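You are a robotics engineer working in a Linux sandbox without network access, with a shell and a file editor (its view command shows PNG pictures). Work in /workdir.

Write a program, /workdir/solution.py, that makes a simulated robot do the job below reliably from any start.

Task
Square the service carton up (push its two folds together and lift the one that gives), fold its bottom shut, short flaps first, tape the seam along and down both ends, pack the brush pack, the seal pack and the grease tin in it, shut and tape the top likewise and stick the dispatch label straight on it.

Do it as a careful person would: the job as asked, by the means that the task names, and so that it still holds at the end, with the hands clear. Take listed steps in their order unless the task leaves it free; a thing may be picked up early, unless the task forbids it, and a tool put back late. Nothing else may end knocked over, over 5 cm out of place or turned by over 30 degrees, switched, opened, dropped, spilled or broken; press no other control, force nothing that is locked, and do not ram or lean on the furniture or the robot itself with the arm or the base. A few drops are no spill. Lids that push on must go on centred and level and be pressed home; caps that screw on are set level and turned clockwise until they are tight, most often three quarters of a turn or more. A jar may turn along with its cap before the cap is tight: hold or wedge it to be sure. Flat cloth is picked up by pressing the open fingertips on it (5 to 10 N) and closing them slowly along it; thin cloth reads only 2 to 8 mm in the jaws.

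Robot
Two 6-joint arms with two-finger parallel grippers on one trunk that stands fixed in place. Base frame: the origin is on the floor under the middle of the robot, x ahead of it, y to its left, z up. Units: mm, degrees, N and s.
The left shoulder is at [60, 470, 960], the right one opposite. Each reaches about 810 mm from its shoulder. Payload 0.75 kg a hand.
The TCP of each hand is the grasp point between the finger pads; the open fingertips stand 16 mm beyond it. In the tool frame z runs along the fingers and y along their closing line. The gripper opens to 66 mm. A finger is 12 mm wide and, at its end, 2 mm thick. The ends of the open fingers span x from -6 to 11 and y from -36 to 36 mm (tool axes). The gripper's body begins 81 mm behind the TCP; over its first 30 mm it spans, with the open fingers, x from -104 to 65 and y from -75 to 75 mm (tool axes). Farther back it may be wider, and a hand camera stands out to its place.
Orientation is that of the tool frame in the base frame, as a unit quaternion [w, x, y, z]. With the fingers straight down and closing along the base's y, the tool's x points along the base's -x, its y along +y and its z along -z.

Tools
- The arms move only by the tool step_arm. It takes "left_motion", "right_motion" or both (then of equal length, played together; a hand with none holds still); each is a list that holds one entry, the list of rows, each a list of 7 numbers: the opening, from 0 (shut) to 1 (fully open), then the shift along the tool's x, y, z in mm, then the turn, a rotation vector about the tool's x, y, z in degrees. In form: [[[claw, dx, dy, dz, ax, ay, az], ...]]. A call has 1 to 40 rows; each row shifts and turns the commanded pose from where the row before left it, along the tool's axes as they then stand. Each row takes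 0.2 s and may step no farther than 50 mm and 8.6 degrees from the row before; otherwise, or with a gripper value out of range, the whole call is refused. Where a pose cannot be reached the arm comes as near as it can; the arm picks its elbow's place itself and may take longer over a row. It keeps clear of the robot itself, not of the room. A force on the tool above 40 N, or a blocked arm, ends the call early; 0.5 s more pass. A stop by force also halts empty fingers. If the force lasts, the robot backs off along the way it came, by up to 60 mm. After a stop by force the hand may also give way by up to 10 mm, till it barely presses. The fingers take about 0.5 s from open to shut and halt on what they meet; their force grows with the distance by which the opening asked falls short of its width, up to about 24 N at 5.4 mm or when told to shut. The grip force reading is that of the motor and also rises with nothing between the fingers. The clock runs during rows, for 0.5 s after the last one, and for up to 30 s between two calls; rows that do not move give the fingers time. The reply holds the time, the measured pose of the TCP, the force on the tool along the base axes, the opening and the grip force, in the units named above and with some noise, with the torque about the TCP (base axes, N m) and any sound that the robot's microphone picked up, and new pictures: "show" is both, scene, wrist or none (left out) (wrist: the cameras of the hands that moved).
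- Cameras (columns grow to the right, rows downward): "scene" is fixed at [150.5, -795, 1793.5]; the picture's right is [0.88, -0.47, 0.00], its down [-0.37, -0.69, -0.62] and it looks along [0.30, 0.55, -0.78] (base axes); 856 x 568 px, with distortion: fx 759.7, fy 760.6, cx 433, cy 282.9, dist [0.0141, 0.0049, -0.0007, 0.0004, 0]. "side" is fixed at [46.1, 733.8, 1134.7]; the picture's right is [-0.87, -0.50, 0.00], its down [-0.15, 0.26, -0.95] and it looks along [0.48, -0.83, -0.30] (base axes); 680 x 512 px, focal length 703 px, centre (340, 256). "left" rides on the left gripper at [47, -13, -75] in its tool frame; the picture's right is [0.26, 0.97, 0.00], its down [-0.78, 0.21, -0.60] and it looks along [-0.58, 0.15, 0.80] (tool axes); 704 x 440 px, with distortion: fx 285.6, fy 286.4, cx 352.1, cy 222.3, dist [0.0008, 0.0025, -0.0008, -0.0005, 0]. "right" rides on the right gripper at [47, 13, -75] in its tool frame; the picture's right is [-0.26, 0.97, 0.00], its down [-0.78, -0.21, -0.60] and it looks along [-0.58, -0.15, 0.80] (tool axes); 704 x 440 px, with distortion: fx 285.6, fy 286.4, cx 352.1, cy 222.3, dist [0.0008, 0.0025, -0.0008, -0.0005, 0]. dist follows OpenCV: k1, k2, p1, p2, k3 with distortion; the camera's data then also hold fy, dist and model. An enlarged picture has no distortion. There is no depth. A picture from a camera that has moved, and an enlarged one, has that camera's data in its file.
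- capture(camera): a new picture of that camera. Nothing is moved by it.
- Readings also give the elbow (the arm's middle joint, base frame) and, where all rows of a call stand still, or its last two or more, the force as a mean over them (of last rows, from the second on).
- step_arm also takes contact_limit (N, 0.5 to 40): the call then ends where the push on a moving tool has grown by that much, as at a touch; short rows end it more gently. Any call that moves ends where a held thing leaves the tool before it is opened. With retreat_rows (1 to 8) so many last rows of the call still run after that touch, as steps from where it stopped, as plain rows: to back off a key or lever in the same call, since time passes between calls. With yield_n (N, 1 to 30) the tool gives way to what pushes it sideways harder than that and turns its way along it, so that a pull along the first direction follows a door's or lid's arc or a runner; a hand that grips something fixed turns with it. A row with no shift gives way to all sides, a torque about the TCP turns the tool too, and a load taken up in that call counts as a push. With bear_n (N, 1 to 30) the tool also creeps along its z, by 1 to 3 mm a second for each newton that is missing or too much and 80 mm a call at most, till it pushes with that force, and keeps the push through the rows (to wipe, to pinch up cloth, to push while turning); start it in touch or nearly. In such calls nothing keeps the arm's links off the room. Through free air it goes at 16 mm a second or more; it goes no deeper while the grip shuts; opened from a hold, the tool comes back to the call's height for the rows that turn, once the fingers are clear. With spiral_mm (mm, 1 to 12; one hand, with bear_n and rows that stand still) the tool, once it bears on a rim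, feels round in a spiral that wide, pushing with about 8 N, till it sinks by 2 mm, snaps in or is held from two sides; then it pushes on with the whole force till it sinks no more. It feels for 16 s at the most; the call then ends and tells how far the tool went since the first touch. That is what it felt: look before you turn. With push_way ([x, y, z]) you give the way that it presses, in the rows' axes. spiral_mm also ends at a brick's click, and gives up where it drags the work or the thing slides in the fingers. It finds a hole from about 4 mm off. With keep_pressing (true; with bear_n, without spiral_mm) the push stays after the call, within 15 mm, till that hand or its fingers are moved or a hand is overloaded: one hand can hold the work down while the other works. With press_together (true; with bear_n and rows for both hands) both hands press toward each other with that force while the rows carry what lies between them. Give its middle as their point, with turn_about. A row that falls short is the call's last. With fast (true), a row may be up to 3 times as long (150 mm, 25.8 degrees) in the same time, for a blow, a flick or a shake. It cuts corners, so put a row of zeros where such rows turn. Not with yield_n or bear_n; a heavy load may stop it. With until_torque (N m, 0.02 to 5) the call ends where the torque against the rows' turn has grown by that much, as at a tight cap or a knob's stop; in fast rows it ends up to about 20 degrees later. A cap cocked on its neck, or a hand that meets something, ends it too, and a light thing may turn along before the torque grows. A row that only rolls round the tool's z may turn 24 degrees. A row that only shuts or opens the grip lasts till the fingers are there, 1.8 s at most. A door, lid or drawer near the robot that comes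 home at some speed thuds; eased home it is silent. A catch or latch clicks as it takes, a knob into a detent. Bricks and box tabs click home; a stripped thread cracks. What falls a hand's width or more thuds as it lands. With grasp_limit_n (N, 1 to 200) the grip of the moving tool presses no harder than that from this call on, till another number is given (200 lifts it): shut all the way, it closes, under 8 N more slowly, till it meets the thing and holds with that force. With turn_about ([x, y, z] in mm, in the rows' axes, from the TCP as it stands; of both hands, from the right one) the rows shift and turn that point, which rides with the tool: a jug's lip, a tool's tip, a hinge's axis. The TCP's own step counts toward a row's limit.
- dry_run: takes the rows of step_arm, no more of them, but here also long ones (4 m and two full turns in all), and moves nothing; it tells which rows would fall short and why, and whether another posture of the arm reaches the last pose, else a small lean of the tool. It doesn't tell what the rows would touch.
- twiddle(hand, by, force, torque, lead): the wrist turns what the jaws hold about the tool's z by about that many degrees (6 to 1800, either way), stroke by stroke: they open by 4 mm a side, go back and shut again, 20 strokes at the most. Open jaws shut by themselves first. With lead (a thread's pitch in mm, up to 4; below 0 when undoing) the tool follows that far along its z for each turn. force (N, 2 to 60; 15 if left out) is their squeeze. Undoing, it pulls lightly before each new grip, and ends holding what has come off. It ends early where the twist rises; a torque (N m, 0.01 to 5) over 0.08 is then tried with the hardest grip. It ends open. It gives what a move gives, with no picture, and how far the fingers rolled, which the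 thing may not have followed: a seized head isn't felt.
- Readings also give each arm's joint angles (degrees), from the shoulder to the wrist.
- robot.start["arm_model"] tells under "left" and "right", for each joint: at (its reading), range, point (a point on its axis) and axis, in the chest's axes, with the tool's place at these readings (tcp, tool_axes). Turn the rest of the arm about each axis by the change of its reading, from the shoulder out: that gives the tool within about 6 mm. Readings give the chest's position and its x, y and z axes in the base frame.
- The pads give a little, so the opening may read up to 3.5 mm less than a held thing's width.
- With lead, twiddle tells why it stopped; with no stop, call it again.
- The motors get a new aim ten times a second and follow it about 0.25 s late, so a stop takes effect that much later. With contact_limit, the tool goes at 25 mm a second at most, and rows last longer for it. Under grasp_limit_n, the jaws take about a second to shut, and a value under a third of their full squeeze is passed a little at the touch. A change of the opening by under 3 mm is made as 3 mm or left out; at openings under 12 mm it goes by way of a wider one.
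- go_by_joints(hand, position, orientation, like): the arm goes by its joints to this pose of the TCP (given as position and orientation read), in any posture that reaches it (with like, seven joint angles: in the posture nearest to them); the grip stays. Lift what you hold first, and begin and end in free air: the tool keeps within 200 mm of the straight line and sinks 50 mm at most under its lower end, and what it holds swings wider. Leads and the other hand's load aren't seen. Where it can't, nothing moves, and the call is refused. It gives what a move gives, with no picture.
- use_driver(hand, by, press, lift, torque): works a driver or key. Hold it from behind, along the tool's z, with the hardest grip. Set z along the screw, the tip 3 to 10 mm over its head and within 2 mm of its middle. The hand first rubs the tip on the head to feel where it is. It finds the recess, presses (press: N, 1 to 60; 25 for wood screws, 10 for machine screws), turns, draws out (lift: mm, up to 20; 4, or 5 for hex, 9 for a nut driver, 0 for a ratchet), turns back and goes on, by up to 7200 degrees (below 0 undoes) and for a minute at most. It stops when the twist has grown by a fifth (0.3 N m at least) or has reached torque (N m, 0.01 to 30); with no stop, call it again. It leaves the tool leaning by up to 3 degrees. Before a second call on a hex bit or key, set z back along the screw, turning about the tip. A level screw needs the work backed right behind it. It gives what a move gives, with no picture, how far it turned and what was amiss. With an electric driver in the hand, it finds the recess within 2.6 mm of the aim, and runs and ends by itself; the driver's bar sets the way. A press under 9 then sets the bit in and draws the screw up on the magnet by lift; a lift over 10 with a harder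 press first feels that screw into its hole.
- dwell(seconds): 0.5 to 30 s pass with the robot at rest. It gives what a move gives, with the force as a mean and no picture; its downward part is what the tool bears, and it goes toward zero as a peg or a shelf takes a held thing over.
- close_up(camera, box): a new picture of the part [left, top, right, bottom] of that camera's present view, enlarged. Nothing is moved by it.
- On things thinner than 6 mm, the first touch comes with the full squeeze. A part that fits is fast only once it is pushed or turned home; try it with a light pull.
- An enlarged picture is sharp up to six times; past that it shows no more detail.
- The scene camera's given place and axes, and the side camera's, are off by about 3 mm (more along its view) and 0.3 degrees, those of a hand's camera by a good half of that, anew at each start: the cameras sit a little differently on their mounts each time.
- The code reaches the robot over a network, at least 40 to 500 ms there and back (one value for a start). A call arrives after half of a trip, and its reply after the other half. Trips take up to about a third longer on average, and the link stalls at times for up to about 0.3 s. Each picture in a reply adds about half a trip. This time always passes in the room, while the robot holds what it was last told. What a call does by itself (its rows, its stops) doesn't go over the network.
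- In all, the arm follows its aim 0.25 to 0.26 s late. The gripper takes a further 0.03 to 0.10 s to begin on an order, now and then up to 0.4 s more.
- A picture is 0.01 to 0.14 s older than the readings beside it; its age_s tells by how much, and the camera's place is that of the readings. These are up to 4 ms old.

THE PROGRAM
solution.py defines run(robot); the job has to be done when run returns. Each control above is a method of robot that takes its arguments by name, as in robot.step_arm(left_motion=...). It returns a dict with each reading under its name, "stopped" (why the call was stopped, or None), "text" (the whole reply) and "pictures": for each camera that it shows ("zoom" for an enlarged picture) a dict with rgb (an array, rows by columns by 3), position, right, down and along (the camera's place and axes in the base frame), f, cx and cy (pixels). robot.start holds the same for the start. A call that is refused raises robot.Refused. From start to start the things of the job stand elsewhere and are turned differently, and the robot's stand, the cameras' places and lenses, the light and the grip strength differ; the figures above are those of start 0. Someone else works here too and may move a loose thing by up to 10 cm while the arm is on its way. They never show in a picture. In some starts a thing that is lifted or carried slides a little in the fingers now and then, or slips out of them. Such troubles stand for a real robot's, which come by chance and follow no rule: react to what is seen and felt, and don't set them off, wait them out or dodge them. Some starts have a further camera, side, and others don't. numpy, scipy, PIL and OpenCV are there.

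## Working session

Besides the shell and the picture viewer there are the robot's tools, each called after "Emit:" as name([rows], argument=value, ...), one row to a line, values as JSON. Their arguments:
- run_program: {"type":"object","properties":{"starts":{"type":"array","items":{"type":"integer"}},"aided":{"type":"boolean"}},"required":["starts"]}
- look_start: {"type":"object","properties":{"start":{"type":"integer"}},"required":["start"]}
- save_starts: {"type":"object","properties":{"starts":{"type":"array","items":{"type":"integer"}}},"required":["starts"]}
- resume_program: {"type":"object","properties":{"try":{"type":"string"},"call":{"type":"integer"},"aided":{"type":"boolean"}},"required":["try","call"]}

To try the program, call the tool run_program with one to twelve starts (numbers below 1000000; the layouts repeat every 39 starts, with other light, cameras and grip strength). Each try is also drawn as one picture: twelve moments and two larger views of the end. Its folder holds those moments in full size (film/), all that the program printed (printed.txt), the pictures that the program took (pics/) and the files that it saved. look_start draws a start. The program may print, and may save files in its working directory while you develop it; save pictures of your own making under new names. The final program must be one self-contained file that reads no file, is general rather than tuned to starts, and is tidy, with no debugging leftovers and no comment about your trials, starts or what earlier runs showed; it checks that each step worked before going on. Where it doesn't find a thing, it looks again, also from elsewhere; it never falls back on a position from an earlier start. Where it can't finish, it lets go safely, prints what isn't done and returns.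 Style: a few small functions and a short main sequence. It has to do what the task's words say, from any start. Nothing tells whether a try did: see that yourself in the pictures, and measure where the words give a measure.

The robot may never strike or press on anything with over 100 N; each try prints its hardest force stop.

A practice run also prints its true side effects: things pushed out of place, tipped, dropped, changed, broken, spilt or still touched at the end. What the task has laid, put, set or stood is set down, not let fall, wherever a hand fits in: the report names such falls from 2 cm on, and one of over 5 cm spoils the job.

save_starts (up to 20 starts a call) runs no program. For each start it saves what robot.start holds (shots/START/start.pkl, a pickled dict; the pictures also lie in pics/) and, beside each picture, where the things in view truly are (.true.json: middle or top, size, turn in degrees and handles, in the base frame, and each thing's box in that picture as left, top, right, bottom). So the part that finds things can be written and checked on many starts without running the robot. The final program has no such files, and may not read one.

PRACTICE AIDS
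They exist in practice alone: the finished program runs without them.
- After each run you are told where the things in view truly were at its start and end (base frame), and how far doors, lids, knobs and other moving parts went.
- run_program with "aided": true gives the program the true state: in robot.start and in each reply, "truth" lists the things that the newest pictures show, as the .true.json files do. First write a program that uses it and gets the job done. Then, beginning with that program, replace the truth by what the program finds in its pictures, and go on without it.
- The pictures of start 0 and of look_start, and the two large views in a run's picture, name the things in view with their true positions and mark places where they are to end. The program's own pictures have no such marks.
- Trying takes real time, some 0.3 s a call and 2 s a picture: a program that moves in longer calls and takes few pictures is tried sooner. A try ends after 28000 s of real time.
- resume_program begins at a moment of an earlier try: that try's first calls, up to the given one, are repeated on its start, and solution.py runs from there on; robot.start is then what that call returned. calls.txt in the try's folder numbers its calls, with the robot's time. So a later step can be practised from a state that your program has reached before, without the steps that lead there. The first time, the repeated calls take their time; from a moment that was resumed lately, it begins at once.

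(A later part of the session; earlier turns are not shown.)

```bash
cd /workdir && cat src/a_kin.py src/b_cam.py src/c_fit.py
```

```text
"""Erect, tape, pack, close and label the service carton."""
import itertools

import cv2
import numpy as np
from scipy.optimize import least_squares
from scipy.spatial.transform import Rotation

X, Y, Z = np.eye(3)
TABLE = 740.0


class Failed(Exception):
    """A step did not work and cannot be put right."""


# ---------------------------------------------------------------- geometry

def V(*a):
    return np.array(a, float)


def norm(v):
    return float(np.linalg.norm(v))


def unit(v):
    return v / norm(v)


def rot(v):
    return Rotation.from_rotvec(v, degrees=True).as_matrix()


def rotvec(R):
    return Rotation.from_matrix(R).as_rotvec(degrees=True)


def cs(a):
    return np.cos(np.radians(a)), np.sin(np.radians(a))


def az(a):
    return V(*cs(a), 0)


def bearing(v):
    return np.degrees(np.arctan2(v[1], v[0]))


def wrap(a, period=360):
    return (a + period / 2) % period - period / 2


def aim(a, tilt):
    """Direction that leans from straight down toward the bearing a."""
    c, s = cs(tilt)
    return s * az(a) - c * Z


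def tool(z, x=None, y=None):
    """Tool axes with the fingers along z, and x or y as near as possible to what is given."""
    z = unit(z)
    x = unit(np.cross(y, z) if x is None else x - z * (z @ x))
    return np.stack([x, np.cross(z, x), z], 1)


def tip(p, R, y=0):
    """Hand pose that puts the fingertip (y mm off the middle) at p."""
    return p - R @ V(2, y, 16), R


# ---------------------------------------------------------------- arm kinematics

SHOULDER = {"left": V(60, 470, 960), "right": V(60, -470, 960)}
LOW, HIGH = V(-175, -104, 2, -175, -105, -175), V(175, 70, 178, 175, 126, 175)
STIFFNESS = V(150, 250, 300, 79, 70, 10.4)      # N m / rad
FRICTION = V(.25, .85, .5, .25, .3, .25)        # degrees by which a moving joint trails
LINKS = [0 * X, V(60, 0, 300), 300 * X, 0 * X, 200 * X, 0 * X]


def chain(side, q):
    """Joint axes, joint points, and the pose of the TCP."""
    s = 1 if side == "right" else -1
    own = np.array([s * Z, Y, Y, s * X, Y, s * X])
    p, R, axes, points = SHOULDER[side], np.eye(3), [], []
    for a, turn, link in zip(own, rot(own * (q - V(0, 0, 90, 0, 0, 0))[:, None]), LINKS):
        axes.append(R @ a)
        points.append(p)
        R = R @ turn
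        p = p + R @ link
    return np.array(axes), np.array(points), p, np.stack([-R[:, 2], R[:, 1], R[:, 0]], 1)


def fk(side, q):
    return chain(side, q)[2:]


def ik(side, p, R, flip=False):
    """Joint angles for a pose; flip picks the wrist posture that is bent upward."""
    w = p - 200 * R[:, 2] - SHOULDER[side]
    bend = np.arccos(np.clip((w @ w - 305.9 ** 2 - 300 ** 2) / (2 * 305.9 * 300), -1, 1))
    lean = np.arctan2(norm(w[:2]), w[2]) - np.arctan2(300 * np.sin(bend), 305.9 + 300 * np.cos(bend))
    shoulder, elbow = np.degrees(lean) - 11.31, np.degrees(bend) + 11.31
    M = (rot(Z * bearing(w)) @ rot(Y * (shoulder + elbow - 90))).T @ np.stack([R[:, 2], R[:, 1], -R[:, 0]], 1)
    roll, pitch, twist = np.degrees([np.arctan2(M[1, 0], -M[2, 0]), np.arccos(np.clip(M[0, 0], -1, 1)),
                                     np.arctan2(M[0, 1], M[0, 2])])
    if flip:
        roll, pitch, twist = wrap(roll + 180), -pitch, wrap(twist + 180)
    s = 1 if side == "right" else -1
    return V(s * bearing(w), shoulder, elbow, s * roll, pitch, s * twist)


def ik_near(side, p, R, q0):
    both = [q0 + wrap(ik(side, p, R, flip) - q0) for flip in (False, True)]
    return min(both, key=lambda q: np.abs(q - q0).sum())


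def slack(q):
    """Degrees left to the nearest joint limit or to the stretched elbow."""
    return min((q - LOW).min(), (HIGH - q).min(), q[2] - 22)


def shifted(side, q, error, p, R):
    """Where a frame on the hand truly is; error holds the joints' offsets (6) and the shoulder's (3)."""
    (p0, R0), (p1, R1) = fk(side, q), fk(side, q + error[:6])
    M = R1 @ R0.T
    return p1 + error[6:] + M @ (p - p0), M @ R


# ---------------------------------------------------------------- cameras

class View:
    """A picture with its camera; q holds the joint readings if it rides on a hand."""

    def __init__(self, name, pic, q=None):
        self.name, self.q, self.rgb = name, q, np.ascontiguousarray(pic["rgb"])
        self.K = np.array([[pic["f"], 0, pic["cx"]], [0, pic.get("fy", pic["f"]), pic["cy"]], [0, 0, 1]])
        self.dist = V(*pic.get("dist", [0] * 5))
        self.given = V(*pic["position"]), np.stack([pic["right"], pic["down"], pic["along"]], 1)
        self.p, self.R = self.given
        self.log = np.log(cv2.GaussianBlur(np.float32(self.rgb), (0, 0), .7) + 12)

    def correct(self, errors):
        """errors[name]: turn (3) and shift (3) of the camera on its mount, then the arm's errors."""
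        (p, R), e = self.given, errors[self.name]
        p, R = p + R @ e[3:6], R @ rot(e[:3])
        self.p, self.R = (p, R) if self.q is None else shifted(self.name, self.q, e[6:], p, R)
        self.wood = errors.get(self.name + " wood")
        return self

    def project(self, P):
        d = (P - self.p) @ self.R
        z = np.maximum(d[..., 2], 1)
        x, y = np.clip(d[..., 0] / z, -3, 3), np.clip(d[..., 1] / z, -3, 3)
        k1, k2, p1, p2, k3 = self.dist
        r = np.minimum(x * x + y * y, 2.5)
        s = 1 + r * (k1 + r * (k2 + r * k3))
        x, y = x * s + 2 * p1 * x * y + p2 * (r + 2 * x * x), y * s + p1 * (r + 2 * y * y) + 2 * p2 * x * y
        return np.stack([x * self.K[0, 0] + self.K[0, 2], y * self.K[1, 1] + self.K[1, 2]], -1)

    def rays(self, uv):
        """Directions of pixels in the camera's own axes."""
        n = cv2.undistortPoints(np.float64(uv).reshape(-1, 1, 2), self.K, self.dist).reshape(-1, 2)
        return np.c_[n, np.ones(len(n))]

    def on_plane(self, uv, z):
        d = self.rays(uv) @ self.R.T
        return self.p + d * (z - self.p[2]) / d[:, 2:]


def match_features(views):
    """Rows (view i, view j, ray in i, ray in j) of points that two views share."""
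    sift, found, rows = cv2.SIFT_create(1200, contrastThreshold=.02), [], []
    for v in views:
        grey = cv2.cvtColor(v.rgb, cv2.COLOR_RGB2GRAY)
        lit = cv2.blur(grey, (9, 9)) > .33 * np.percentile(grey, 85)
        points, d = sift.detectAndCompute(grey, lit.astype(np.uint8))
        found.append((v.rays([k.pt for k in points]), np.sqrt(d / d.sum(1, keepdims=True))))
    for i, j in itertools.combinations(range(len(views)), 2):
        pairs = cv2.BFMatcher().knnMatch(found[i][1], found[j][1], 2)
        m = np.array([(a.queryIdx, a.trainIdx) for a, b in pairs if a.distance < .72 * b.distance])
        if len(m) < 15 or norm(views[i].p - views[j].p) < 40:
            continue
        a, b = found[i][0][m[:, 0]], found[j][0][m[:, 1]]
        good = cv2.findEssentialMat(a[:, :2], b[:, :2], np.eye(3), cv2.RANSAC, .999, .003)[1]
        good = np.flatnonzero(good) if good is not None else []
        if len(good) >= 15:
            rows += [(i, j, *a[k], *b[k]) for k in good[::len(good) // 30 + 1]]
    return np.array(rows)


def calibrate(views):
    """Joint offsets and camera mount errors that make the rays to shared points meet."""
    m = match_features(views)
    if len(m) < 300:
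        raise Failed("the cameras see too little to calibrate the arms")
    i, j = m[:, :2].T.astype(int)
    hand = [.12] * 3 + [1.2] * 3 + [1, .7, .7, 2.5, 2.5, 2.5] + [5, 2, 2]
    spread = V(*hand, *hand, *[.25] * 3, 2.5, 2.5, 5)

    def errors(x):
        return dict(zip(("left", "right", "scene"), np.split(x * spread, [15, 30])))

    def residual(x, scale):
        e = errors(x)
        p, R = map(np.array, zip(*[(v.correct(e).p, v.R) for v in views]))
        a, b = np.einsum("nij,nj->ni", R[i], m[:, 2:5]), np.einsum("nij,nj->ni", R[j], m[:, 5:])
        na, nb = np.cross(p[i] - p[j], a), np.cross(p[i] - p[j], b)
        r = 286 * (na * b).sum(1) / np.sqrt((na * na + nb * nb).sum(1)) / scale
        return np.r_[np.sign(r) * np.sqrt(np.log1p(r * r)) * .7, x]

    x = np.zeros(len(spread))
    for scale in (8, 2, .6):
        x = least_squares(residual, x, args=(scale,), max_nfev=15).x
    return errors(x)


# ---------------------------------------------------------------- fitting shapes to pictures

def colours(view, P):
    """Log colour that the view shows at the points P; nan outside the picture."""
    uv = np.float32(view.project(P)).reshape(-1, P.shape[-2], 2)
    found = [cv2.remap(view.log, part[..., 0], part[..., 1], cv2.INTER_LINEAR, borderValue=[np.nan] * 3)
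             for part in np.array_split(uv, len(uv) // 30000 + 1)]
    return np.concatenate(found).reshape(P.shape)


def hidden(eye, P, faces):
    """Which of the points lie behind one of the parallelograms."""
    o, a, b = faces[:, 0], faces[:, 1] - faces[:, 0], faces[:, 3] - faces[:, 0]
    n = np.cross(a, b)
    d = eye - P
    far = np.linalg.norm(d, axis=1)[:, None]
    t = ((o * n).sum(1) - P @ n.T) / (d @ n.T + 1e-9)
    hit = P[:, None] + t[..., None] * d[:, None] - o
    nn = (n * n).sum(1)
    i, j = (np.cross(hit, b) * n).sum(2) / nn, (np.cross(a, hit) * n).sum(2) / nn
    return ((t * far > 6) & (t < 1) & (np.minimum(i, j) > .01) & (np.maximum(i, j) < .99)).any(1)


def fit_edges(views, model, x, spread, reach=36):
    """Parameters near x that lay the model's edges on edges in the views, and the share of them that is seen.

    model(x) gives its edges (n, 2, 3) and the faces (m, 4, 3) that may hide them."""
    x0, x, spread, rng = V(*x), V(*x), V(*spread), np.random.default_rng(0)
    ends = model(x)[0]
    cuts = [np.arange(4, norm(b - a) - 3, 8) / norm(b - a) for a, b in ends]
    which, part = np.repeat(np.arange(len(ends)), list(map(len, cuts))), np.concatenate(cuts)[:, None]

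    def points(x):
        e = model(x)[0][which]
        return e[:, 0] * (1 - part) + e[:, 1] * part

    for width, blurs in ((1, (5, 4, 3, 3, 2, 2, 1.5, 1.5)), (.25, (1.5, 1.2, 1, 1, .7, .7))):
        P, (ends, faces) = points(x), model(x)
        along = ends[which, 1] - ends[which, 0]
        along /= np.linalg.norm(along, axis=1)[:, None]
        moves = np.array([(points(x + d * .1) - P) * 10 for d in np.diag(spread)])
        profiles, gains = [], []
        for v in views:
            across = np.cross(along, P - v.p)
            across /= np.linalg.norm(across, axis=1)[:, None]
            grid = (P[:, None, None] + along[:, None, None] * V(-4, -2, 0, 2, 4)[:, None, None]
                    + across[:, None, None] * np.arange(-reach - 1, reach + 2)[:, None])
            c = colours(v, grid).mean(1)
            step = c[:, 2:] - c[:, :-2]
            grey = step.mean(2, keepdims=True)
            g = (grey[..., 0] ** 2 + 4 * ((step - grey) ** 2).sum(2)) / .08 ** 2
            seen = ~hidden(v.p, P, faces) & np.isfinite(g[:, reach]) & ((P - v.p) @ v.R[:, 2] > 30)
            profiles.append(np.nan_to_num(g / (1 + g))[seen])
            gains.append((moves * across).sum(2)[:, seen])
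        profiles, gains = np.float32(np.concatenate(profiles)), np.float32(np.concatenate(gains, 1))
        if len(profiles) < 20:
            return x, 0.0
        profiles -= cv2.blur(profiles, (15, 1)) * .7
        mean, cov, rows = 0 * x, np.eye(len(x)) * width ** 2, np.arange(len(profiles))
        for blur in blurs:
            soft = cv2.GaussianBlur(profiles, (0, 1), blur, borderType=cv2.BORDER_CONSTANT) * max(1, blur) ** .5
            tries = rng.multivariate_normal(mean, cov, 1200)
            at = np.clip(np.float32(tries) @ gains + reach + .5, 0, 2 * reach).astype(int)
            score = soft[rows, at].sum(1) - .5 * ((tries + (x - x0) / spread) ** 2).sum(1)
            best = tries[np.argsort(score)[-40:]]
            mean, cov = best.mean(0), np.cov(best.T) * 1.5 + np.eye(len(x)) * 1e-4
        x = x + mean * spread
    at = np.clip(mean @ gains + reach + .5, 0, 2 * reach).astype(int)
    return x, float((cv2.dilate(profiles, np.ones((1, 3)))[rows, at] > .15).mean())


def sheet(o, a, b):
    """Corners of the parallelogram that a and b span from o."""
    return np.array([o, o + a, o + a + b, o + b])


def outlined(faces):
    faces = np.array(faces)
    return np.stack([faces, np.roll(faces, -1, 1)], 2).reshape(-1, 2, 3), faces
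```

```bash
cd /workdir && cat src/d_rig.py src/e_things.py
```

```text
# ---------------------------------------------------------------- the robot

OTHER = {"left": "right", "right": "left"}
DOWN = tool(-Z, x=-X)
PARK = V(-75, -25, 115, 0, 80, 0)
HOVER = 1050        # a hand at this height passes over everything


class Arm:
    """What is known of one arm. Poses are true ones: its errors are taken out on the way to the robot."""

    def __init__(self, side):
        self.side, self.error, self.opening = side, np.zeros(9), 66
        self.lag, self.push = np.zeros(6), np.zeros(3)

    def read(self, reply):
        w, *xyz = reply[self.side + "_orientation"]
        self.reading = ik_near(self.side, V(*reply[self.side + "_position"]), Rotation.from_quat([*xyz, w]).as_matrix(),
                               np.delete(reply[self.side + "_joint angles"], 2))
        self.width = reply[self.side + "_width"]
        self.p, self.R = self.place(self.reading + self.error[:6])

    def place(self, q):
        p, R = fk(self.side, q)
        return p + self.error[6:], R

    def solve(self, p, R, flip=False):
        return ik(self.side, p - self.error[6:], R, flip)

    def reaches(self, p, R, flip=False, margin=4):
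        wrist = (p - 200 * R[:, 2] - SHOULDER[self.side])[:2]
        return slack(self.solve(p, R, flip)) > margin and norm(wrist) > 200

    def above(self, p, R, height):
        """The place at that height over p, or as near to it as the arm reaches."""
        p = V(*p[:2], max(p[2], height))
        while self.solve(p, R)[2] < 30:
            p = p + 5 * unit((SHOULDER[self.side] - p + 200 * R[:, 2]) * V(1, 1, 0))
        return p

    def anchor(self):
        """Take the place where the arm has got to as the one it was sent to."""
        self.q = self.reading + self.error[:6]
        self.sent = self.command()

    def command(self):
        """Pose to ask for, so that the soft, rubbing joints reach q and press with the push."""
        axes, points, p, _ = chain(self.side, self.q)
        give = np.degrees(np.cross(axes, p - points) @ self.push / 1000 / STIFFNESS)
        return fk(self.side, self.q - self.error[:6] + self.lag + give)

    def row(self, p, R, push):
        q = ik_near(self.side, p - self.error[6:], R, self.q)
        if slack(q) < -6 or np.abs(q - self.q).max() > 40:
            raise Failed(f"the {self.side} arm cannot reach {p.round()}")
        self.lag = np.clip(self.lag + (q - self.q) * FRICTION / .12, -FRICTION, FRICTION)
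        self.q, self.push = q, push
        (p0, R0), (p1, R1) = self.sent, self.command()
        shift, turn = R0.T @ (p1 - p0), rotvec(R0.T @ R1)
        shift, turn = shift * min(1, 49.5 / (norm(shift) + 1e-9)), turn * min(1, 8.5 / (norm(turn) + 1e-9))
        self.sent = p0 + R0 @ shift, R0 @ rot(turn)
        return [float(v) for v in (self.opening / 66, *shift, *turn)]


class Rig:
    """The two arms and their cameras."""

    def __init__(self, robot):
        self.robot, self.heard = robot, ""
        self.errors = {"left": np.zeros(15), "right": np.zeros(15), "scene": np.zeros(6)}
        self.arms = {side: Arm(side) for side in SHOULDER}
        self.left, self.right = self.arms["left"], self.arms["right"]
        self.scene = View("scene", robot.capture(camera="scene")["pictures"]["scene"])
        self.reply = robot.start
        self.set_errors(self.errors)

    def set_errors(self, errors):
        self.errors = errors
        self.scene.correct(errors)
        for side, arm in self.arms.items():
            arm.error = errors[side][6:]
            arm.read(self.reply)
            arm.anchor()

    def call(self, name, **arguments):
        self.reply = getattr(self.robot, name)(**arguments)
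        self.heard += "".join(line for line in self.reply["text"].splitlines() if "heard" in line)
        for arm in self.arms.values():
            arm.read(self.reply)
        return self.reply["stopped"] or ("out of reach" if "out of reach" in self.reply["text"] else None)

    def move(self, speed=150, turn=40, touching=False, left=None, right=None, **options):
        """Go through goals (p, R, push in N, opening in mm; the last two may be left out), both hands in step.

        Tells why it stopped early, if it did."""
        paths = {arm: path if isinstance(path, list) else [path]
                 for arm, path in ((self.left, left), (self.right, right)) if path is not None}
        rows = {arm: [] for arm in paths}
        for arm in paths:
            if not touching and not arm.push.any():
                arm.anchor()
        for goals in zip(*paths.values()):
            legs = []
            for arm, (p, R, *rest) in zip(paths, goals):
                p0, R0 = arm.place(arm.q)
                push, arm.opening = rest + [0 * Z, arm.opening][len(rest):]
                legs.append((arm, p0, p - p0, R0, rotvec(R0.T @ R), arm.push, push - arm.push))
            n = int(max(max(norm(dp) / min(speed / 5, 28), norm(dr) / min(turn / 5, 6), norm(df) / 4)
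                        for _, _, dp, _, dr, _, df in legs)) + 1
            for k in np.arange(1, n + 1) / n:
                for arm, p0, dp, R0, dr, f0, df in legs:
                    rows[arm].append(arm.row(p0 + k * dp, R0 @ rot(k * dr), f0 + k * df))
        for i in range(0, len(rows[arm]), 40):
            stopped = self.call("step_arm", **{a.side + "_motion": [r[i:i + 40]] for a, r in rows.items()}, **options)
            if stopped:
                for arm in paths:
                    arm.lag, arm.push = np.zeros(6), np.zeros(3)
                    arm.anchor()
                return stopped

    def go(self, *arguments, **options):
        """A move that has to run to its end."""
        stopped = self.move(*arguments, **options)
        if stopped:
            raise Failed(f"a move was stopped: {stopped}")

    def grip(self, arm, width, force=200):
        arm.opening = width
        self.call("step_arm", **{arm.side + "_motion": [[[width / 66, 0, 0, 0, 0, 0, 0]] * 5]}, grasp_limit_n=force)

    def follow(self, arm, joints, speed=250):
        """Go through joint angles; where the wrist passes its straight posture, it has to hop by its joints."""
        bent = [q for q in joints if abs(q[4]) > 7 or q is joints[-1]]
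        before = [q for q in bent if q[4] * arm.q[4] > 0]
        if before:
            self.go(speed, **{arm.side: [arm.place(q) for q in before]})
        if len(before) < len(bent):
            q = bent[len(before)] - arm.error[:6]
            p, R = fk(arm.side, q)
            self.call("go_by_joints", hand=arm.side, position=p.tolist(), like=np.insert(q, 2, 0).tolist(),
                      orientation=np.roll(Rotation.from_matrix(R).as_quat(), 1).tolist())
            arm.lag = np.zeros(6)
            self.go(speed, **{arm.side: [arm.place(q) for q in bent[len(before):]]})

    def swing(self, arm, p, R, flip=False, speed=250):
        """Go to a pose by the shortest way of the joints, with the hand held up on the way."""
        q0, q1 = arm.reading + arm.error[:6], arm.solve(p, R, flip)
        joints = []
        for k in np.linspace(0, 1, int(np.abs(q1 - q0).max() / 3) + 2)[1:]:
            q = q0 + k * (q1 - q0)
            while arm.place(q)[0][2] < arm.p[2] + k * (p[2] - arm.p[2]) - 1:
                q[1] -= .2
            joints.append(q)
        self.follow(arm, joints, speed)

    def park(self, *arms):
        for arm in arms:
            if np.abs(arm.q - PARK).max() > 5:
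                self.rise(arm)
                self.swing(arm, *arm.place(PARK))

    def rise(self, arm, height=HOVER):
        if arm.p[2] < height - 10:
            p = arm.above(arm.p, arm.R, height)
            self.go(**{arm.side: [(arm.p + (p - arm.p) * V(.15, .15, .6), arm.R), (p, arm.R)]})

    def hover(self, arm, p, R, flip=False, height=HOVER):
        """Take the hand up, over, and down to a pose in the open."""
        self.rise(arm, height)
        self.swing(arm, arm.above(p, R, height), R, flip)
        self.go(**{arm.side: (p, R)})

    def touch(self, arm, p, R, depth=14):
        """Go down through a pose till the hand meets something; tells how far above the pose that was."""
        self.go(**{arm.side: (p + 14 * Z, R)}, speed=80)
        if not self.move(25, contact_limit=10, **{arm.side: (p - depth * Z, R)}):
            raise Failed(f"the {arm.side} hand touched nothing")
        return arm.p[2] - p[2]

    def view(self, arm):
        """A picture from the hand's camera."""
        self.call("dwell", seconds=.5)
        picture = self.robot.capture(camera=arm.side)["pictures"][arm.side]
        return View(arm.side, picture, arm.reading).correct(self.errors)

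    def overview(self, centre=None, size=500):
        """A picture from the fixed camera, enlarged about a point if one is given."""
        if centre is None:
            return View("scene", self.robot.capture(camera="scene")["pictures"]["scene"]).correct(self.errors)
        frame = V(*self.scene.rgb.shape[1::-1])
        half = frame * min(.5, size * self.scene.K[0, 0] / norm(centre - self.scene.p) / frame[1] / 2)
        middle = np.clip(self.scene.project(centre), half, frame - half)
        box = [int(v) for v in (*(middle - half), *(middle + half))]
        return View("scene", self.robot.close_up(camera="scene", box=box)["pictures"]["zoom"]).correct(self.errors)


def eye(place, target, roll=0):
    """Hand pose that has its camera at that place, with the target in view beyond the fingers."""
    R = tool(target - place, x=-X) @ rot(Z * roll) @ rot(Y * 25)
    return place - R @ V(47, 0, -75), R


# ---------------------------------------------------------------- finding the things

def top_view(views, z, likeness, centre, half):
    """How like the wanted colour each point of a level square is (4 mm a pixel), and the points."""
    steps = np.arange(-half, half, 4.)
    P = V(*centre[:2], z) + steps[:, None, None] * X + steps[:, None] * Y
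    seen = []
    for v in views:
        c = colours(v, P) - v.wood
        usable = (c.max(2) > -.95) & ((P - v.p) @ v.R[:, 2] > 30)
        seen.append(np.where(usable, likeness(c[..., 0] - c[..., 1], c[..., 1] - c[..., 2], c.max(2)), np.nan))
    count = np.isfinite(seen).sum(0)
    return np.float32(np.nansum(seen, 0) / (count + .3)), P


def ramp(value, low, high):
    return np.clip((value - low) / (high - low), 0, 1)


def oblong(length, width, x=0, y=0):
    return V(x, y, 0) + sheet(V(-length, -width, 0) / 2, length * X, width * Y)


def ring(radius, x=0, y=0):
    return V(x, y, 0) + radius * np.array([az(a) for a in np.linspace(0, 360, int(radius * .6), False)])


def level(polygon, z):
    return np.stack([polygon, np.roll(polygon, -1, 0)], 1) + z * Z


def solid(polygon, low, high):
    sides = [sheet(a, b - a, (high - low) * Z) for a, b in level(polygon, low)]
    return np.array(sides + [polygon + high * Z])


def placed(points, pose):
    """Points of a thing, with the thing at (x, y, bearing) on the table."""
    return points @ rot(Z * pose[2]).T + V(pose[0], pose[1], TABLE)


class Kind:
    """How a thing looks from above: patches of its colour at a height, its edges, and the room that it takes."""

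    def __init__(self, name, likeness, height, patches, period, blocks, edges=None):
        self.name, self.likeness, self.height, self.patches = name, likeness, height, patches
        self.period, self.blocks = period, blocks
        self.faces = np.concatenate([solid(oblong(*b[:4]), 0, b[4]) for b in blocks]) if edges is None else np.zeros((0, 4, 3))
        self.edges = outlined(self.faces)[0] if edges is None else np.concatenate(edges)

    def model(self, pose):
        return placed(self.edges, pose), placed(self.faces, pose)

    def find(self, views, low, high):
        """The thing's (x, y, bearing) if it shows with its middle between two corners, else None."""
        low, high = V(*low), V(*high)
        like, P = top_view(views, TABLE + self.height, self.likeness, (low + high) / 2, max(high - low) / 2 + 240)
        allowed = ((P[..., :2] > low) & (P[..., :2] < high)).all(2)
        r, best = int(np.abs(np.concatenate(self.patches)).max() * 1.42 / 4) + 6, (0,)
        for angle in np.arange(-self.period / 2, self.period / 2, 4):
            inside = np.zeros((2 * r + 1, 2 * r + 1), np.float32)
            for patch in self.patches:
                cv2.fillPoly(inside, [np.int32(placed(patch, (0, 0, angle))[:, 1::-1] * 4 + 16 * r)], 1, shift=4)
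            around = cv2.dilate(inside, np.ones((9, 9))) - inside
            score = cv2.filter2D(like, -1, inside / inside.sum() - around / around.sum(), borderType=cv2.BORDER_CONSTANT) * allowed
            best = max(best, (score.max(), *P.reshape(-1, 3)[score.argmax(), :2], angle))
        if best[0] < .25:
            return None
        pose = fit_edges(views, self.model, best[1:], (4, 4, 3), reach=16)[0]
        return V(*pose[:2], wrap(pose[2], self.period))


def red(warm, yellow, bright):
    return ramp(warm, .3, .6)


def green(warm, yellow, bright):
    return ramp(-warm, .25, .5)


def lemon(warm, yellow, bright):
    return ramp(yellow, .25, .5) * ramp(-warm, -.2, -.1)


def brown(warm, yellow, bright):
    return ramp(warm + .3 * yellow, .04, .1) * ramp(-warm, -.3, -.2) * ramp(-yellow, -.35, -.25)


def white(warm, yellow, bright):
    return ramp(-yellow, .12, .25) * ramp(bright, .2, .45) * ramp(-warm, -.1, 0)


def pale(warm, yellow, bright):
    return ramp(-yellow, .12, .22) * ramp(bright, -.5, -.3) * ramp(-warm, -.1, 0)


BRUSH = Kind("brush pack", red, 27, [oblong(80, 45)], 180, [(80, 45, 0, 0, 30)])
SEAL = Kind("seal pack", green, 24, [oblong(70, 52)], 180, [(70, 52, 0, 0, 26)])
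TIN = Kind("grease tin", lemon, 30, [ring(25)], 1, [(46, 46, 0, 0, 34)], [level(ring(25), 34)])
LABEL = Kind("dispatch label", white, 75, [oblong(114, 76)], 180, [(118, 120, 26, 0, 75), (114, 76, 0, 0, 75)],
             [level(oblong(114, 76), 75)])
GUN = Kind("tape gun", red, 48, [oblong(130, 24, -88, -17.5), ring(37, 35.5, 7.5)], 360,
           [(130, 24, -88, -17.5, 46), (104, 104, 35.5, 7.5, 58), (80, 60, 114, -33, 56)],
           [level(ring(55, 35.5, 7.5), 53), level(ring(38, 35.5, 7.5), 53), level(oblong(130, 22, -88, -17.5), 42)])
FLAT = Kind("flat carton", brown, 9, [oblong(370, 250)], 180, [(370, 252, 0, 0, 12)],
            [level(oblong(370, 250), 9), level(oblong(370, 98), 9)[::2]])
LEAFLET = Kind("leaflet", pale, 2, [oblong(90, 420)], 90, [(160, 420, 35, 0, 20), (130, 420, 50, 0, 265)],
               [level(oblong(90, 420), 2)[3:]])
PACKS = SEAL, BRUSH, TIN


def wood_tone(views):
    """Colour of the bare table top in these views, all of one camera."""
    P = V(320, -700, TABLE) + np.arange(0, 380, 6)[:, None, None] * X + np.arange(0, 1030, 6)[:, None] * Y
    c = np.concatenate([colours(v, P).reshape(-1, 3) for v in views])
    c = c[c[:, 0] - c[:, 2] > .25]
    return np.median(c[c[:, 1] > np.median(c[:, 1])], 0)


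def table_corner(views):
    """x of the table's near edge and y of its left end."""
    like, P = top_view(views, TABLE, lambda warm, yellow, bright: ramp(warm + yellow, -.3, -.15), (560, 120), 400)
    edge = np.argmax(np.median(like[:, :110], 1) > .5)
    return P[edge, 0, 0], P[0, np.flatnonzero(np.median(like[edge:edge + 90], 0) > .5)[-1], 1]
```

```bash
cd /workdir && cat src/f_survey.py src/g_carton.py src/h_site.py src/i_packs.py
```

```text
LOOKS = {   # camera place, point of the table that it looks at, roll
    "left": [((330, 330, 1110), (480, 260), 0), ((370, 200, 1100), (440, 100), 70), ((260, 120, 1040), (720, -100), 80),
             ((350, 60, 1090), (560, -120), 0), ((300, 20, 1120), (380, -80), -60), ((400, 130, 1060), (680, -60), -80),
             ((250, 230, 1090), (640, 20), -30), ((330, 200, 1030), (560, 60), 20)],
    "right": [((330, -560, 1110), (500, -560), 0), ((400, -420, 1100), (460, -400), -70),
              ((260, -330, 1040), (720, -150), -80), ((380, -150, 1090), (560, -50), 0), ((300, -80, 1120), (380, -50), 60),
              ((400, -260, 1060), (680, -100), 80), ((250, -400, 1090), (640, -200), 30), ((330, -220, 1030), (560, -120), -20)]}


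def look_around(rig):
    """Pictures of the whole table from both hands, which also serve to calibrate the arms."""
    rig.park(rig.left, rig.right)
    views = [rig.overview()]
    for side, arm in rig.arms.items():
        for place, target, roll in LOOKS[side]:
            rig.swing(arm, *eye(V(*place), V(*target, TABLE), roll))
            views.append(rig.view(arm))
        rig.park(arm)
    errors = calibrate(views)
    for name in list(errors):
        errors[name + " wood"] = wood_tone([v.correct(errors) for v in views if v.name == name])
    rig.set_errors(errors)
    return [v.correct(rig.errors) for v in views]


def view_from_above(rig, arm, point, side=0):
    """A picture of a place from a hand that stays raised beside it; side turns the stand about the place."""
    out = rot(Z * side) @ unit((SHOULDER[arm.side] - point) * V(1, 1, 0))
    stands = [eye(V(*(point + back * out)[:2], max(1120, point[2] + 260)), point) for back in (*range(130, 500, 20), 60, 1)]
    rig.rise(arm)
    rig.swing(arm, *next((pose for pose in stands if arm.reaches(*pose, margin=8)), stands[0]))
    return rig.view(arm)


def hand_points(p, R, width=0):
    """Points on the outside of a hand: fingers, rail, the two cameras and the motor."""
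    w = width / 2
    parts = [((-6, 10), (w + 2,), (-16,)), ((-10, 13), (w + 9,), (0,)), ((-14, 16), (w + 16,), (15,)),
             ((-24, 25), (w + 30,), (50,)), ((-28, 25), (0, 40, 75), (65, 95)), ((-104, -65), (22,), (90, 130)),
             ((65,), (30,), (65, 90)), ((-25, 25), (25,), (150, 200))]
    points = [(x, s * y, -b) for part in parts for x, y, b in itertools.product(*part) for s in (1, -1)]
    return p + np.array(points) @ R.T


def distance(points, pose, blocks):
    """Least distance from the points to the blocks (length, width, x, y, height) of a thing at that pose."""
    own, b = (points - V(*pose[:2], TABLE)) @ rot(Z * pose[2]), np.array(blocks, float)
    out = np.dstack([np.abs(own[:, None, :2] - b[:, 2:4]) - b[:, :2] / 2, own[:, None, 2] - b[:, 4]])
    return (np.linalg.norm(np.maximum(out, 0), axis=2) + np.minimum(out.max(2), 0)).min()


def patch(pose, length, width, z=5):
    """Points that cover an oblong on the table."""
    grid = itertools.product(np.linspace(-.5, .5, int(length / 25) + 2), np.linspace(-.5, .5, int(width / 25) + 2))
    return placed(np.array([(length * i, width * j, z) for i, j in grid]), pose)


class Bench:
    """Where the things lie on the table."""

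    REGIONS = {GUN: ((250, -900), (750, -330)), LEAFLET: ((570, -450), (900, 0)), FLAT: ((220, -550), (750, 0))}

    def __init__(self, views):
        (self.edge, self.end), self.at = table_corner(views), {}
        for kind in (GUN, LEAFLET, FLAT, LABEL, *PACKS):
            self.at[kind] = kind.find(views, *self.REGIONS.get(kind, ((200, -300), (750, 500))))
            if self.at[kind] is None:
                raise Failed(f"the {kind.name} is not to be seen")

    def locate(self, rig, kind, *arms):
        """Look at a thing again, since it may have been moved; if it does not show, look from other sides too."""
        point, views = V(*self.at[kind][:2], TABLE + kind.height), []
        for side, span in ((0, 125), (50, 200), (-50, 350)):
            views += [rig.overview(point, 2 * span + 250)] + [view_from_above(rig, arm, point, side) for arm in arms]
            pose = kind.find(views, point[:2] - span, point[:2] + span)
            if pose is not None:
                self.at[kind] = pose
                return pose
        raise Failed(f"the {kind.name} is not to be seen")

    def gap(self, points, kinds=(GUN, LEAFLET, LABEL)):
        """Least distance from the points to these things and to the robot's own slab."""
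        return min([distance(points, (0, 0, 0), [(360, 1300, 0, 0, 93)])]
                   + [distance(points, self.at[k], k.blocks) for k in kinds if k in self.at])

    def in_the_way(self, points, margin):
        return {k for k in PACKS if k in self.at and distance(points, self.at[k], k.blocks) < margin}


# ---------------------------------------------------------------- the carton

ON_FLAPS, ON_BOTTOM = 177, 105      # height of the upper creases, with the lower flaps open or shut
FLAPS = "near", "left", "far", "right"


def carton_faces(shear, upper, lower):
    """Walls and flaps about the carton's middle: x along the seam, z along the tube. Flaps at None are left out."""
    side = az(shear) * 75
    corners = [110 * X + side, 110 * X - side, -110 * X - side, -110 * X + side]
    faces = []
    for i, a in enumerate(corners):
        along, half = corners[(i + 1) % 4] - a, 51 if i % 2 else 47
        faces.append(sheet(a - half * Z, along, 2 * half * Z))
        for up, angle in ((Z, upper[i]), (-Z, lower[i])):
            if angle is not None:
                c, s = cs(angle)
                slit = unit(along) * (2 if i % 2 else 4)
                faces.append(sheet(a + half * up + slit, along - 2 * slit, 75 * (c * up + s * np.cross(unit(along), Z))))
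    return np.array(faces)


class Box:
    """The upright carton. u runs along its seam toward the robot, l across it to the left, z up from the creases."""

    def __init__(self, pose, height, shear=90, flaps=(0, 0, 0, 0)):
        self.pose, self.height, self.shear, self.flaps = V(*pose), height, shear, dict(zip(FLAPS, flaps))
        self.u, self.heading = az(pose[2]), pose[2]
        self.l = np.cross(self.u, Z)

    def at(self, u=0, l=0, z=0):
        return V(*self.pose[:2], TABLE + self.height + z) + u * self.u + l * self.l

    def crease(self, flap):
        """Middle of a flap's crease, and the level direction in which the flap shuts."""
        side = rot(Z * self.shear) @ self.u
        return {"near": (self.at(108.5, 0, -4), np.cross(side, -Z)), "far": (self.at(-108.5, 0, -4), np.cross(side, Z)),
                "left": (self.at() - 73.5 * side, -self.l), "right": (self.at() + 73.5 * side, self.l)}[flap]

    def model(self, x):
        """x: place, heading, shear and the four flaps' angles."""
        covered = min(self.flaps["left"], self.flaps["right"]) > 60
        upper = [None if covered and i % 2 == 0 else a for i, a in enumerate(x[4:])]
        faces = carton_faces(x[3], upper, [0 if self.height == ON_FLAPS else None] * 4)
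        return outlined(placed(faces + (self.height - 51) * Z, x))

    def state(self):
        return V(*self.pose, self.shear, *self.flaps.values())


def lying(x):
    """Edges and faces of the open tube on its long wall; x: middle of that wall, its bearing, the walls' angle."""
    c, s = cs(x[3])
    faces = carton_faces(x[3], [0] * 4, [0] * 4) @ np.array([X, Z, -Y]) + V(75 * c, 0, 75 * s + 2)
    return outlined(placed(faces, x))


def search(views, model, guess, spread, good=.63):
    """Fit a model near the guess; if little of it is seen there, try all round."""
    best = fit_edges(views, model, guess, spread)
    for radius, count, turns in ((30, 3, (-16, 0, 16)), (80, 9, (0,))):
        if best[1] < good:
            shifts = [np.pad(radius * az(a) + turn * Z, (0, len(guess) - 3))
                      for a in np.linspace(0, 360, count, False) for turn in turns]
            best = max([best] + [fit_edges(views, model, guess + s, spread) for s in shifts], key=lambda fit: fit[1])
    return best


def look_at_box(rig, box, *arms):
    """Measure the upright carton anew, with the fixed camera and with these hands, which are left raised."""
    for arm in arms:
        rig.rise(arm)
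    stands = [(arm, 0) for arm in arms] if len(arms) > 1 else [(*arms, -75), (*arms, 0)]
    views = [view_from_above(rig, arm, box.at(0, 0, -20), side) for arm, side in stands] + [rig.overview(box.at(0, 0, -30), 480)]
    x, share = search(views, box.model, box.state(), (12, 12, 4, 4 if box.height == ON_FLAPS else .3, 8, 8, 8, 8))
    if share < .4:
        raise Failed("the carton is not to be seen upright")
    return Box(x[:3], box.height, x[3], x[4:])


# ---------------------------------------------------------------- poses at the upright carton

ROLLER, GRIP = V(141.5, -50.5, 0), V(-40, -17.5, -5)       # in the tape gun's own axes


def gun_axes(box, lean):
    return rot(box.l * -lean) @ np.stack([-Z, -box.u, -box.l], 1)


def gun_pose(box, s, z, lean, push=0 * Z):
    """Hand pose that has the gun's roller over the seam at s, z, with the handle leant toward the robot."""
    G = gun_axes(box, lean)
    return box.at(s, 0, z) + G @ (GRIP - ROLLER), G @ rot(Y * -40) @ DOWN, push


def holding(box, turn=-35, force=0, roll=0, u=19, l=24, z=0):
    """The open left hand on the shut long flaps, its far finger at u, l; as it stands, one finger is on each flap."""
    ahead = az(box.heading - 180 + turn)
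    R = rot(ahead * -roll) @ tool(aim(bearing(ahead), 43), x=-Z)
    return *tip(box.at(u, l, z + 7), R, 34), -force * Z


def aside(box, force=0, z=0):
    """The left hand on the left long flap alone, out of the tape gun's way."""
    return holding(box, -80, force, 0, -20, 62, z)


def squeezing(box, sign, middle, M, tilt, away=0, force=0):
    """The open left (+1) or right (-1) hand on a long wall of the carton, which is turned by M about that middle."""
    c, s = cs(tilt)
    out = M @ box.l * sign
    return *tip(middle + (75 + 8 * abs(s) + away) * out, M @ tool(-sign * c * box.l - s * Z, x=Z)), -force * out


def site_score(rig, bench, box):
    """How much room the arms have, in degrees and millimetres, to shut, tape and turn the carton at this place."""
    turned = rot(box.l * (0 if box.height == ON_FLAPS else 180))
    walls = [squeezing(box, sign, V(*box.pose[:2], TABLE + 90), turned, 40 * turned[2, 2])[:2] for sign in (1, -1)]
    near = gun_pose(box, 112, -36, near_lean(box))[:2]
    joints = [rig.left.solve(*holding(box)[:2]), rig.left.solve(*aside(box)[:2]),
              rig.left.solve(*walls[0]), rig.right.solve(*walls[1]), rig.right.solve(*near, True),
              rig.right.solve(*gun_pose(box, -140, 30, -5)[:2]), rig.right.solve(*gun_pose(box, 104, 8, -5)[:2])]
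    gun = box.at(-140, 0, -46) + (GUN.faces.reshape(-1, 3) - 29 * Z - ROLLER) @ gun_axes(box, 0).T
    points = [patch(box.pose, 220, 150), gun] + [hand_points(*pose, 66) for pose in walls]
    return min(min(map(slack, joints)), bench.gap(np.concatenate(points)) - 8, bench.gap(hand_points(*near)) + 10,
               box.pose[0] - bench.edge - 85)


def near_lean(box):
    return 76 if box.height == ON_FLAPS else 70


def choose_site(rig, bench, height):
    """The best place and heading for the upright carton."""
    poses = itertools.product(range(330, 431, 15), range(-130, -221, -15), (155, 162, 169))
    return max((Box(pose, height) for pose in poses), key=lambda box: site_score(rig, bench, box)).pose


# ---------------------------------------------------------------- moving the packs

def grasp(kind, pose, turn, tilt, roll=0, off=0):
    """Hand pose that takes a pack across its width, with the fingers leaning toward its bearing plus turn."""
    ahead = az(pose[2] + turn)
    R = rot(ahead * roll) @ tool(aim(pose[2] + turn, tilt), x=-ahead)
    return tip(V(*pose[:2], TABLE + kind.blocks[0][4] - 15) + off * ahead, R)


def opening(kind):
    return min(66, kind.blocks[0][1] + 19)


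def grasp_room(bench, arm, kind, pose, how, also=()):
    """Free room round the hand in this grasp, up to 12 mm; negative if it hits something or is out of reach."""
    p, R = grasp(kind, pose, *how)
    if not (arm.reaches(p, R) and arm.reaches(p + 70 * Z, R)):
        return -99
    points = hand_points(p, R, opening(kind))
    points = np.r_[points, points - 40 * R[:, 2]]
    return min(12, bench.gap(points) - 4, bench.gap(points, set(PACKS) - {kind}) + 4, *(distance(points, *a) - 4 for a in also))


def best_grasp(bench, arm, kind, also=()):
    """The roomiest and most upright way for this arm to take a pack: its worth, and (turn, tilt, roll)."""
    ways = itertools.product(range(0, 360, 20 if kind is TIN else 180), (0, 15, -15, 30, -30, 42), (0, 8, -8, 16, -16))
    return max((grasp_room(bench, arm, kind, bench.at[kind], how, also) - abs(how[1]) / 15 - abs(how[2]) / 3, how) for how in ways)


def take(rig, bench, arm, kind, how):
    """Pick a pack up by a grasp chosen just before."""
    arm.opening = opening(kind)
    p, R = grasp(kind, bench.at[kind], *how)
    rig.hover(arm, p - 40 * R[:, 2] + 30 * Z, R)
    rig.go(80, **{arm.side: [(p - 40 * R[:, 2], R), (p - 22 * R[:, 2], R)]})
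    rig.go(40, **{arm.side: (p, R)})
    rig.grip(arm, 0, 10)
    rig.go(80, **{arm.side: (p + 50 * Z, R)})
    if abs(arm.width - kind.blocks[0][1]) > 9:
        raise Failed(f"the {kind.name} is not in the hand")


def set_down(rig, arm, kind, p, R):
    rig.go(40, **{arm.side: (p + 1 * Z, R)})
    rig.grip(arm, opening(kind))
    rig.go(80, **{arm.side: (p - 30 * R[:, 2], R)})


def shift_pack(rig, bench, kind, worth, also=()):
    """Put a pack where worth(pose) is greatest; also holds the (pose, blocks) of the upright carton."""
    arm = max(rig.arms.values(), key=lambda a: best_grasp(bench, a, kind, also)[0] + 6 * (a is rig.left))
    rig.park(rig.arms[OTHER[arm.side]])
    start = bench.locate(rig, kind, arm)
    room, how = best_grasp(bench, arm, kind, also)
    spots = itertools.product(np.arange(bench.edge + 50, 620, 25), np.arange(-50, bench.end - 50, 25), range(0, 180, 30))
    for spot in sorted((V(x, y, a) for x, y, a in spots), key=worth, reverse=True):
        outline = patch(spot, *kind.blocks[0][:2])
        if bench.gap(outline, {GUN, LEAFLET, LABEL, FLAT, *PACKS} - {kind}) < 28:
            continue
        for pose in (spot, spot + 180 * Z):
            if room > -20 and grasp_room(bench, arm, kind, pose, how, also) > 8:
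                take(rig, bench, arm, kind, how)
                p, R = grasp(kind, pose, *how)
                rig.hover(arm, p + 30 * Z, R, height=TABLE + 125)
                bench.at[kind] = pose
                set_down(rig, arm, kind, p, R)
                return rig.rise(arm)
    raise Failed(f"there is no way to shift the {kind.name} from {start[:2].round()}")


def clear_away(rig, bench, points, margin):
    """Shift the packs that lie near these points off to the left."""
    for _ in range(8):
        kinds = bench.in_the_way(points, margin)
        if not kinds:
            return
        kind = max(kinds, key=lambda k: best_grasp(bench, rig.left, k)[0])
        attempt(rig, shift_pack, bench, kind, lambda pose: min(pose[1], 260) - abs(pose[0] - 380) / 2)
    raise Failed("the packs are still in the way")
```

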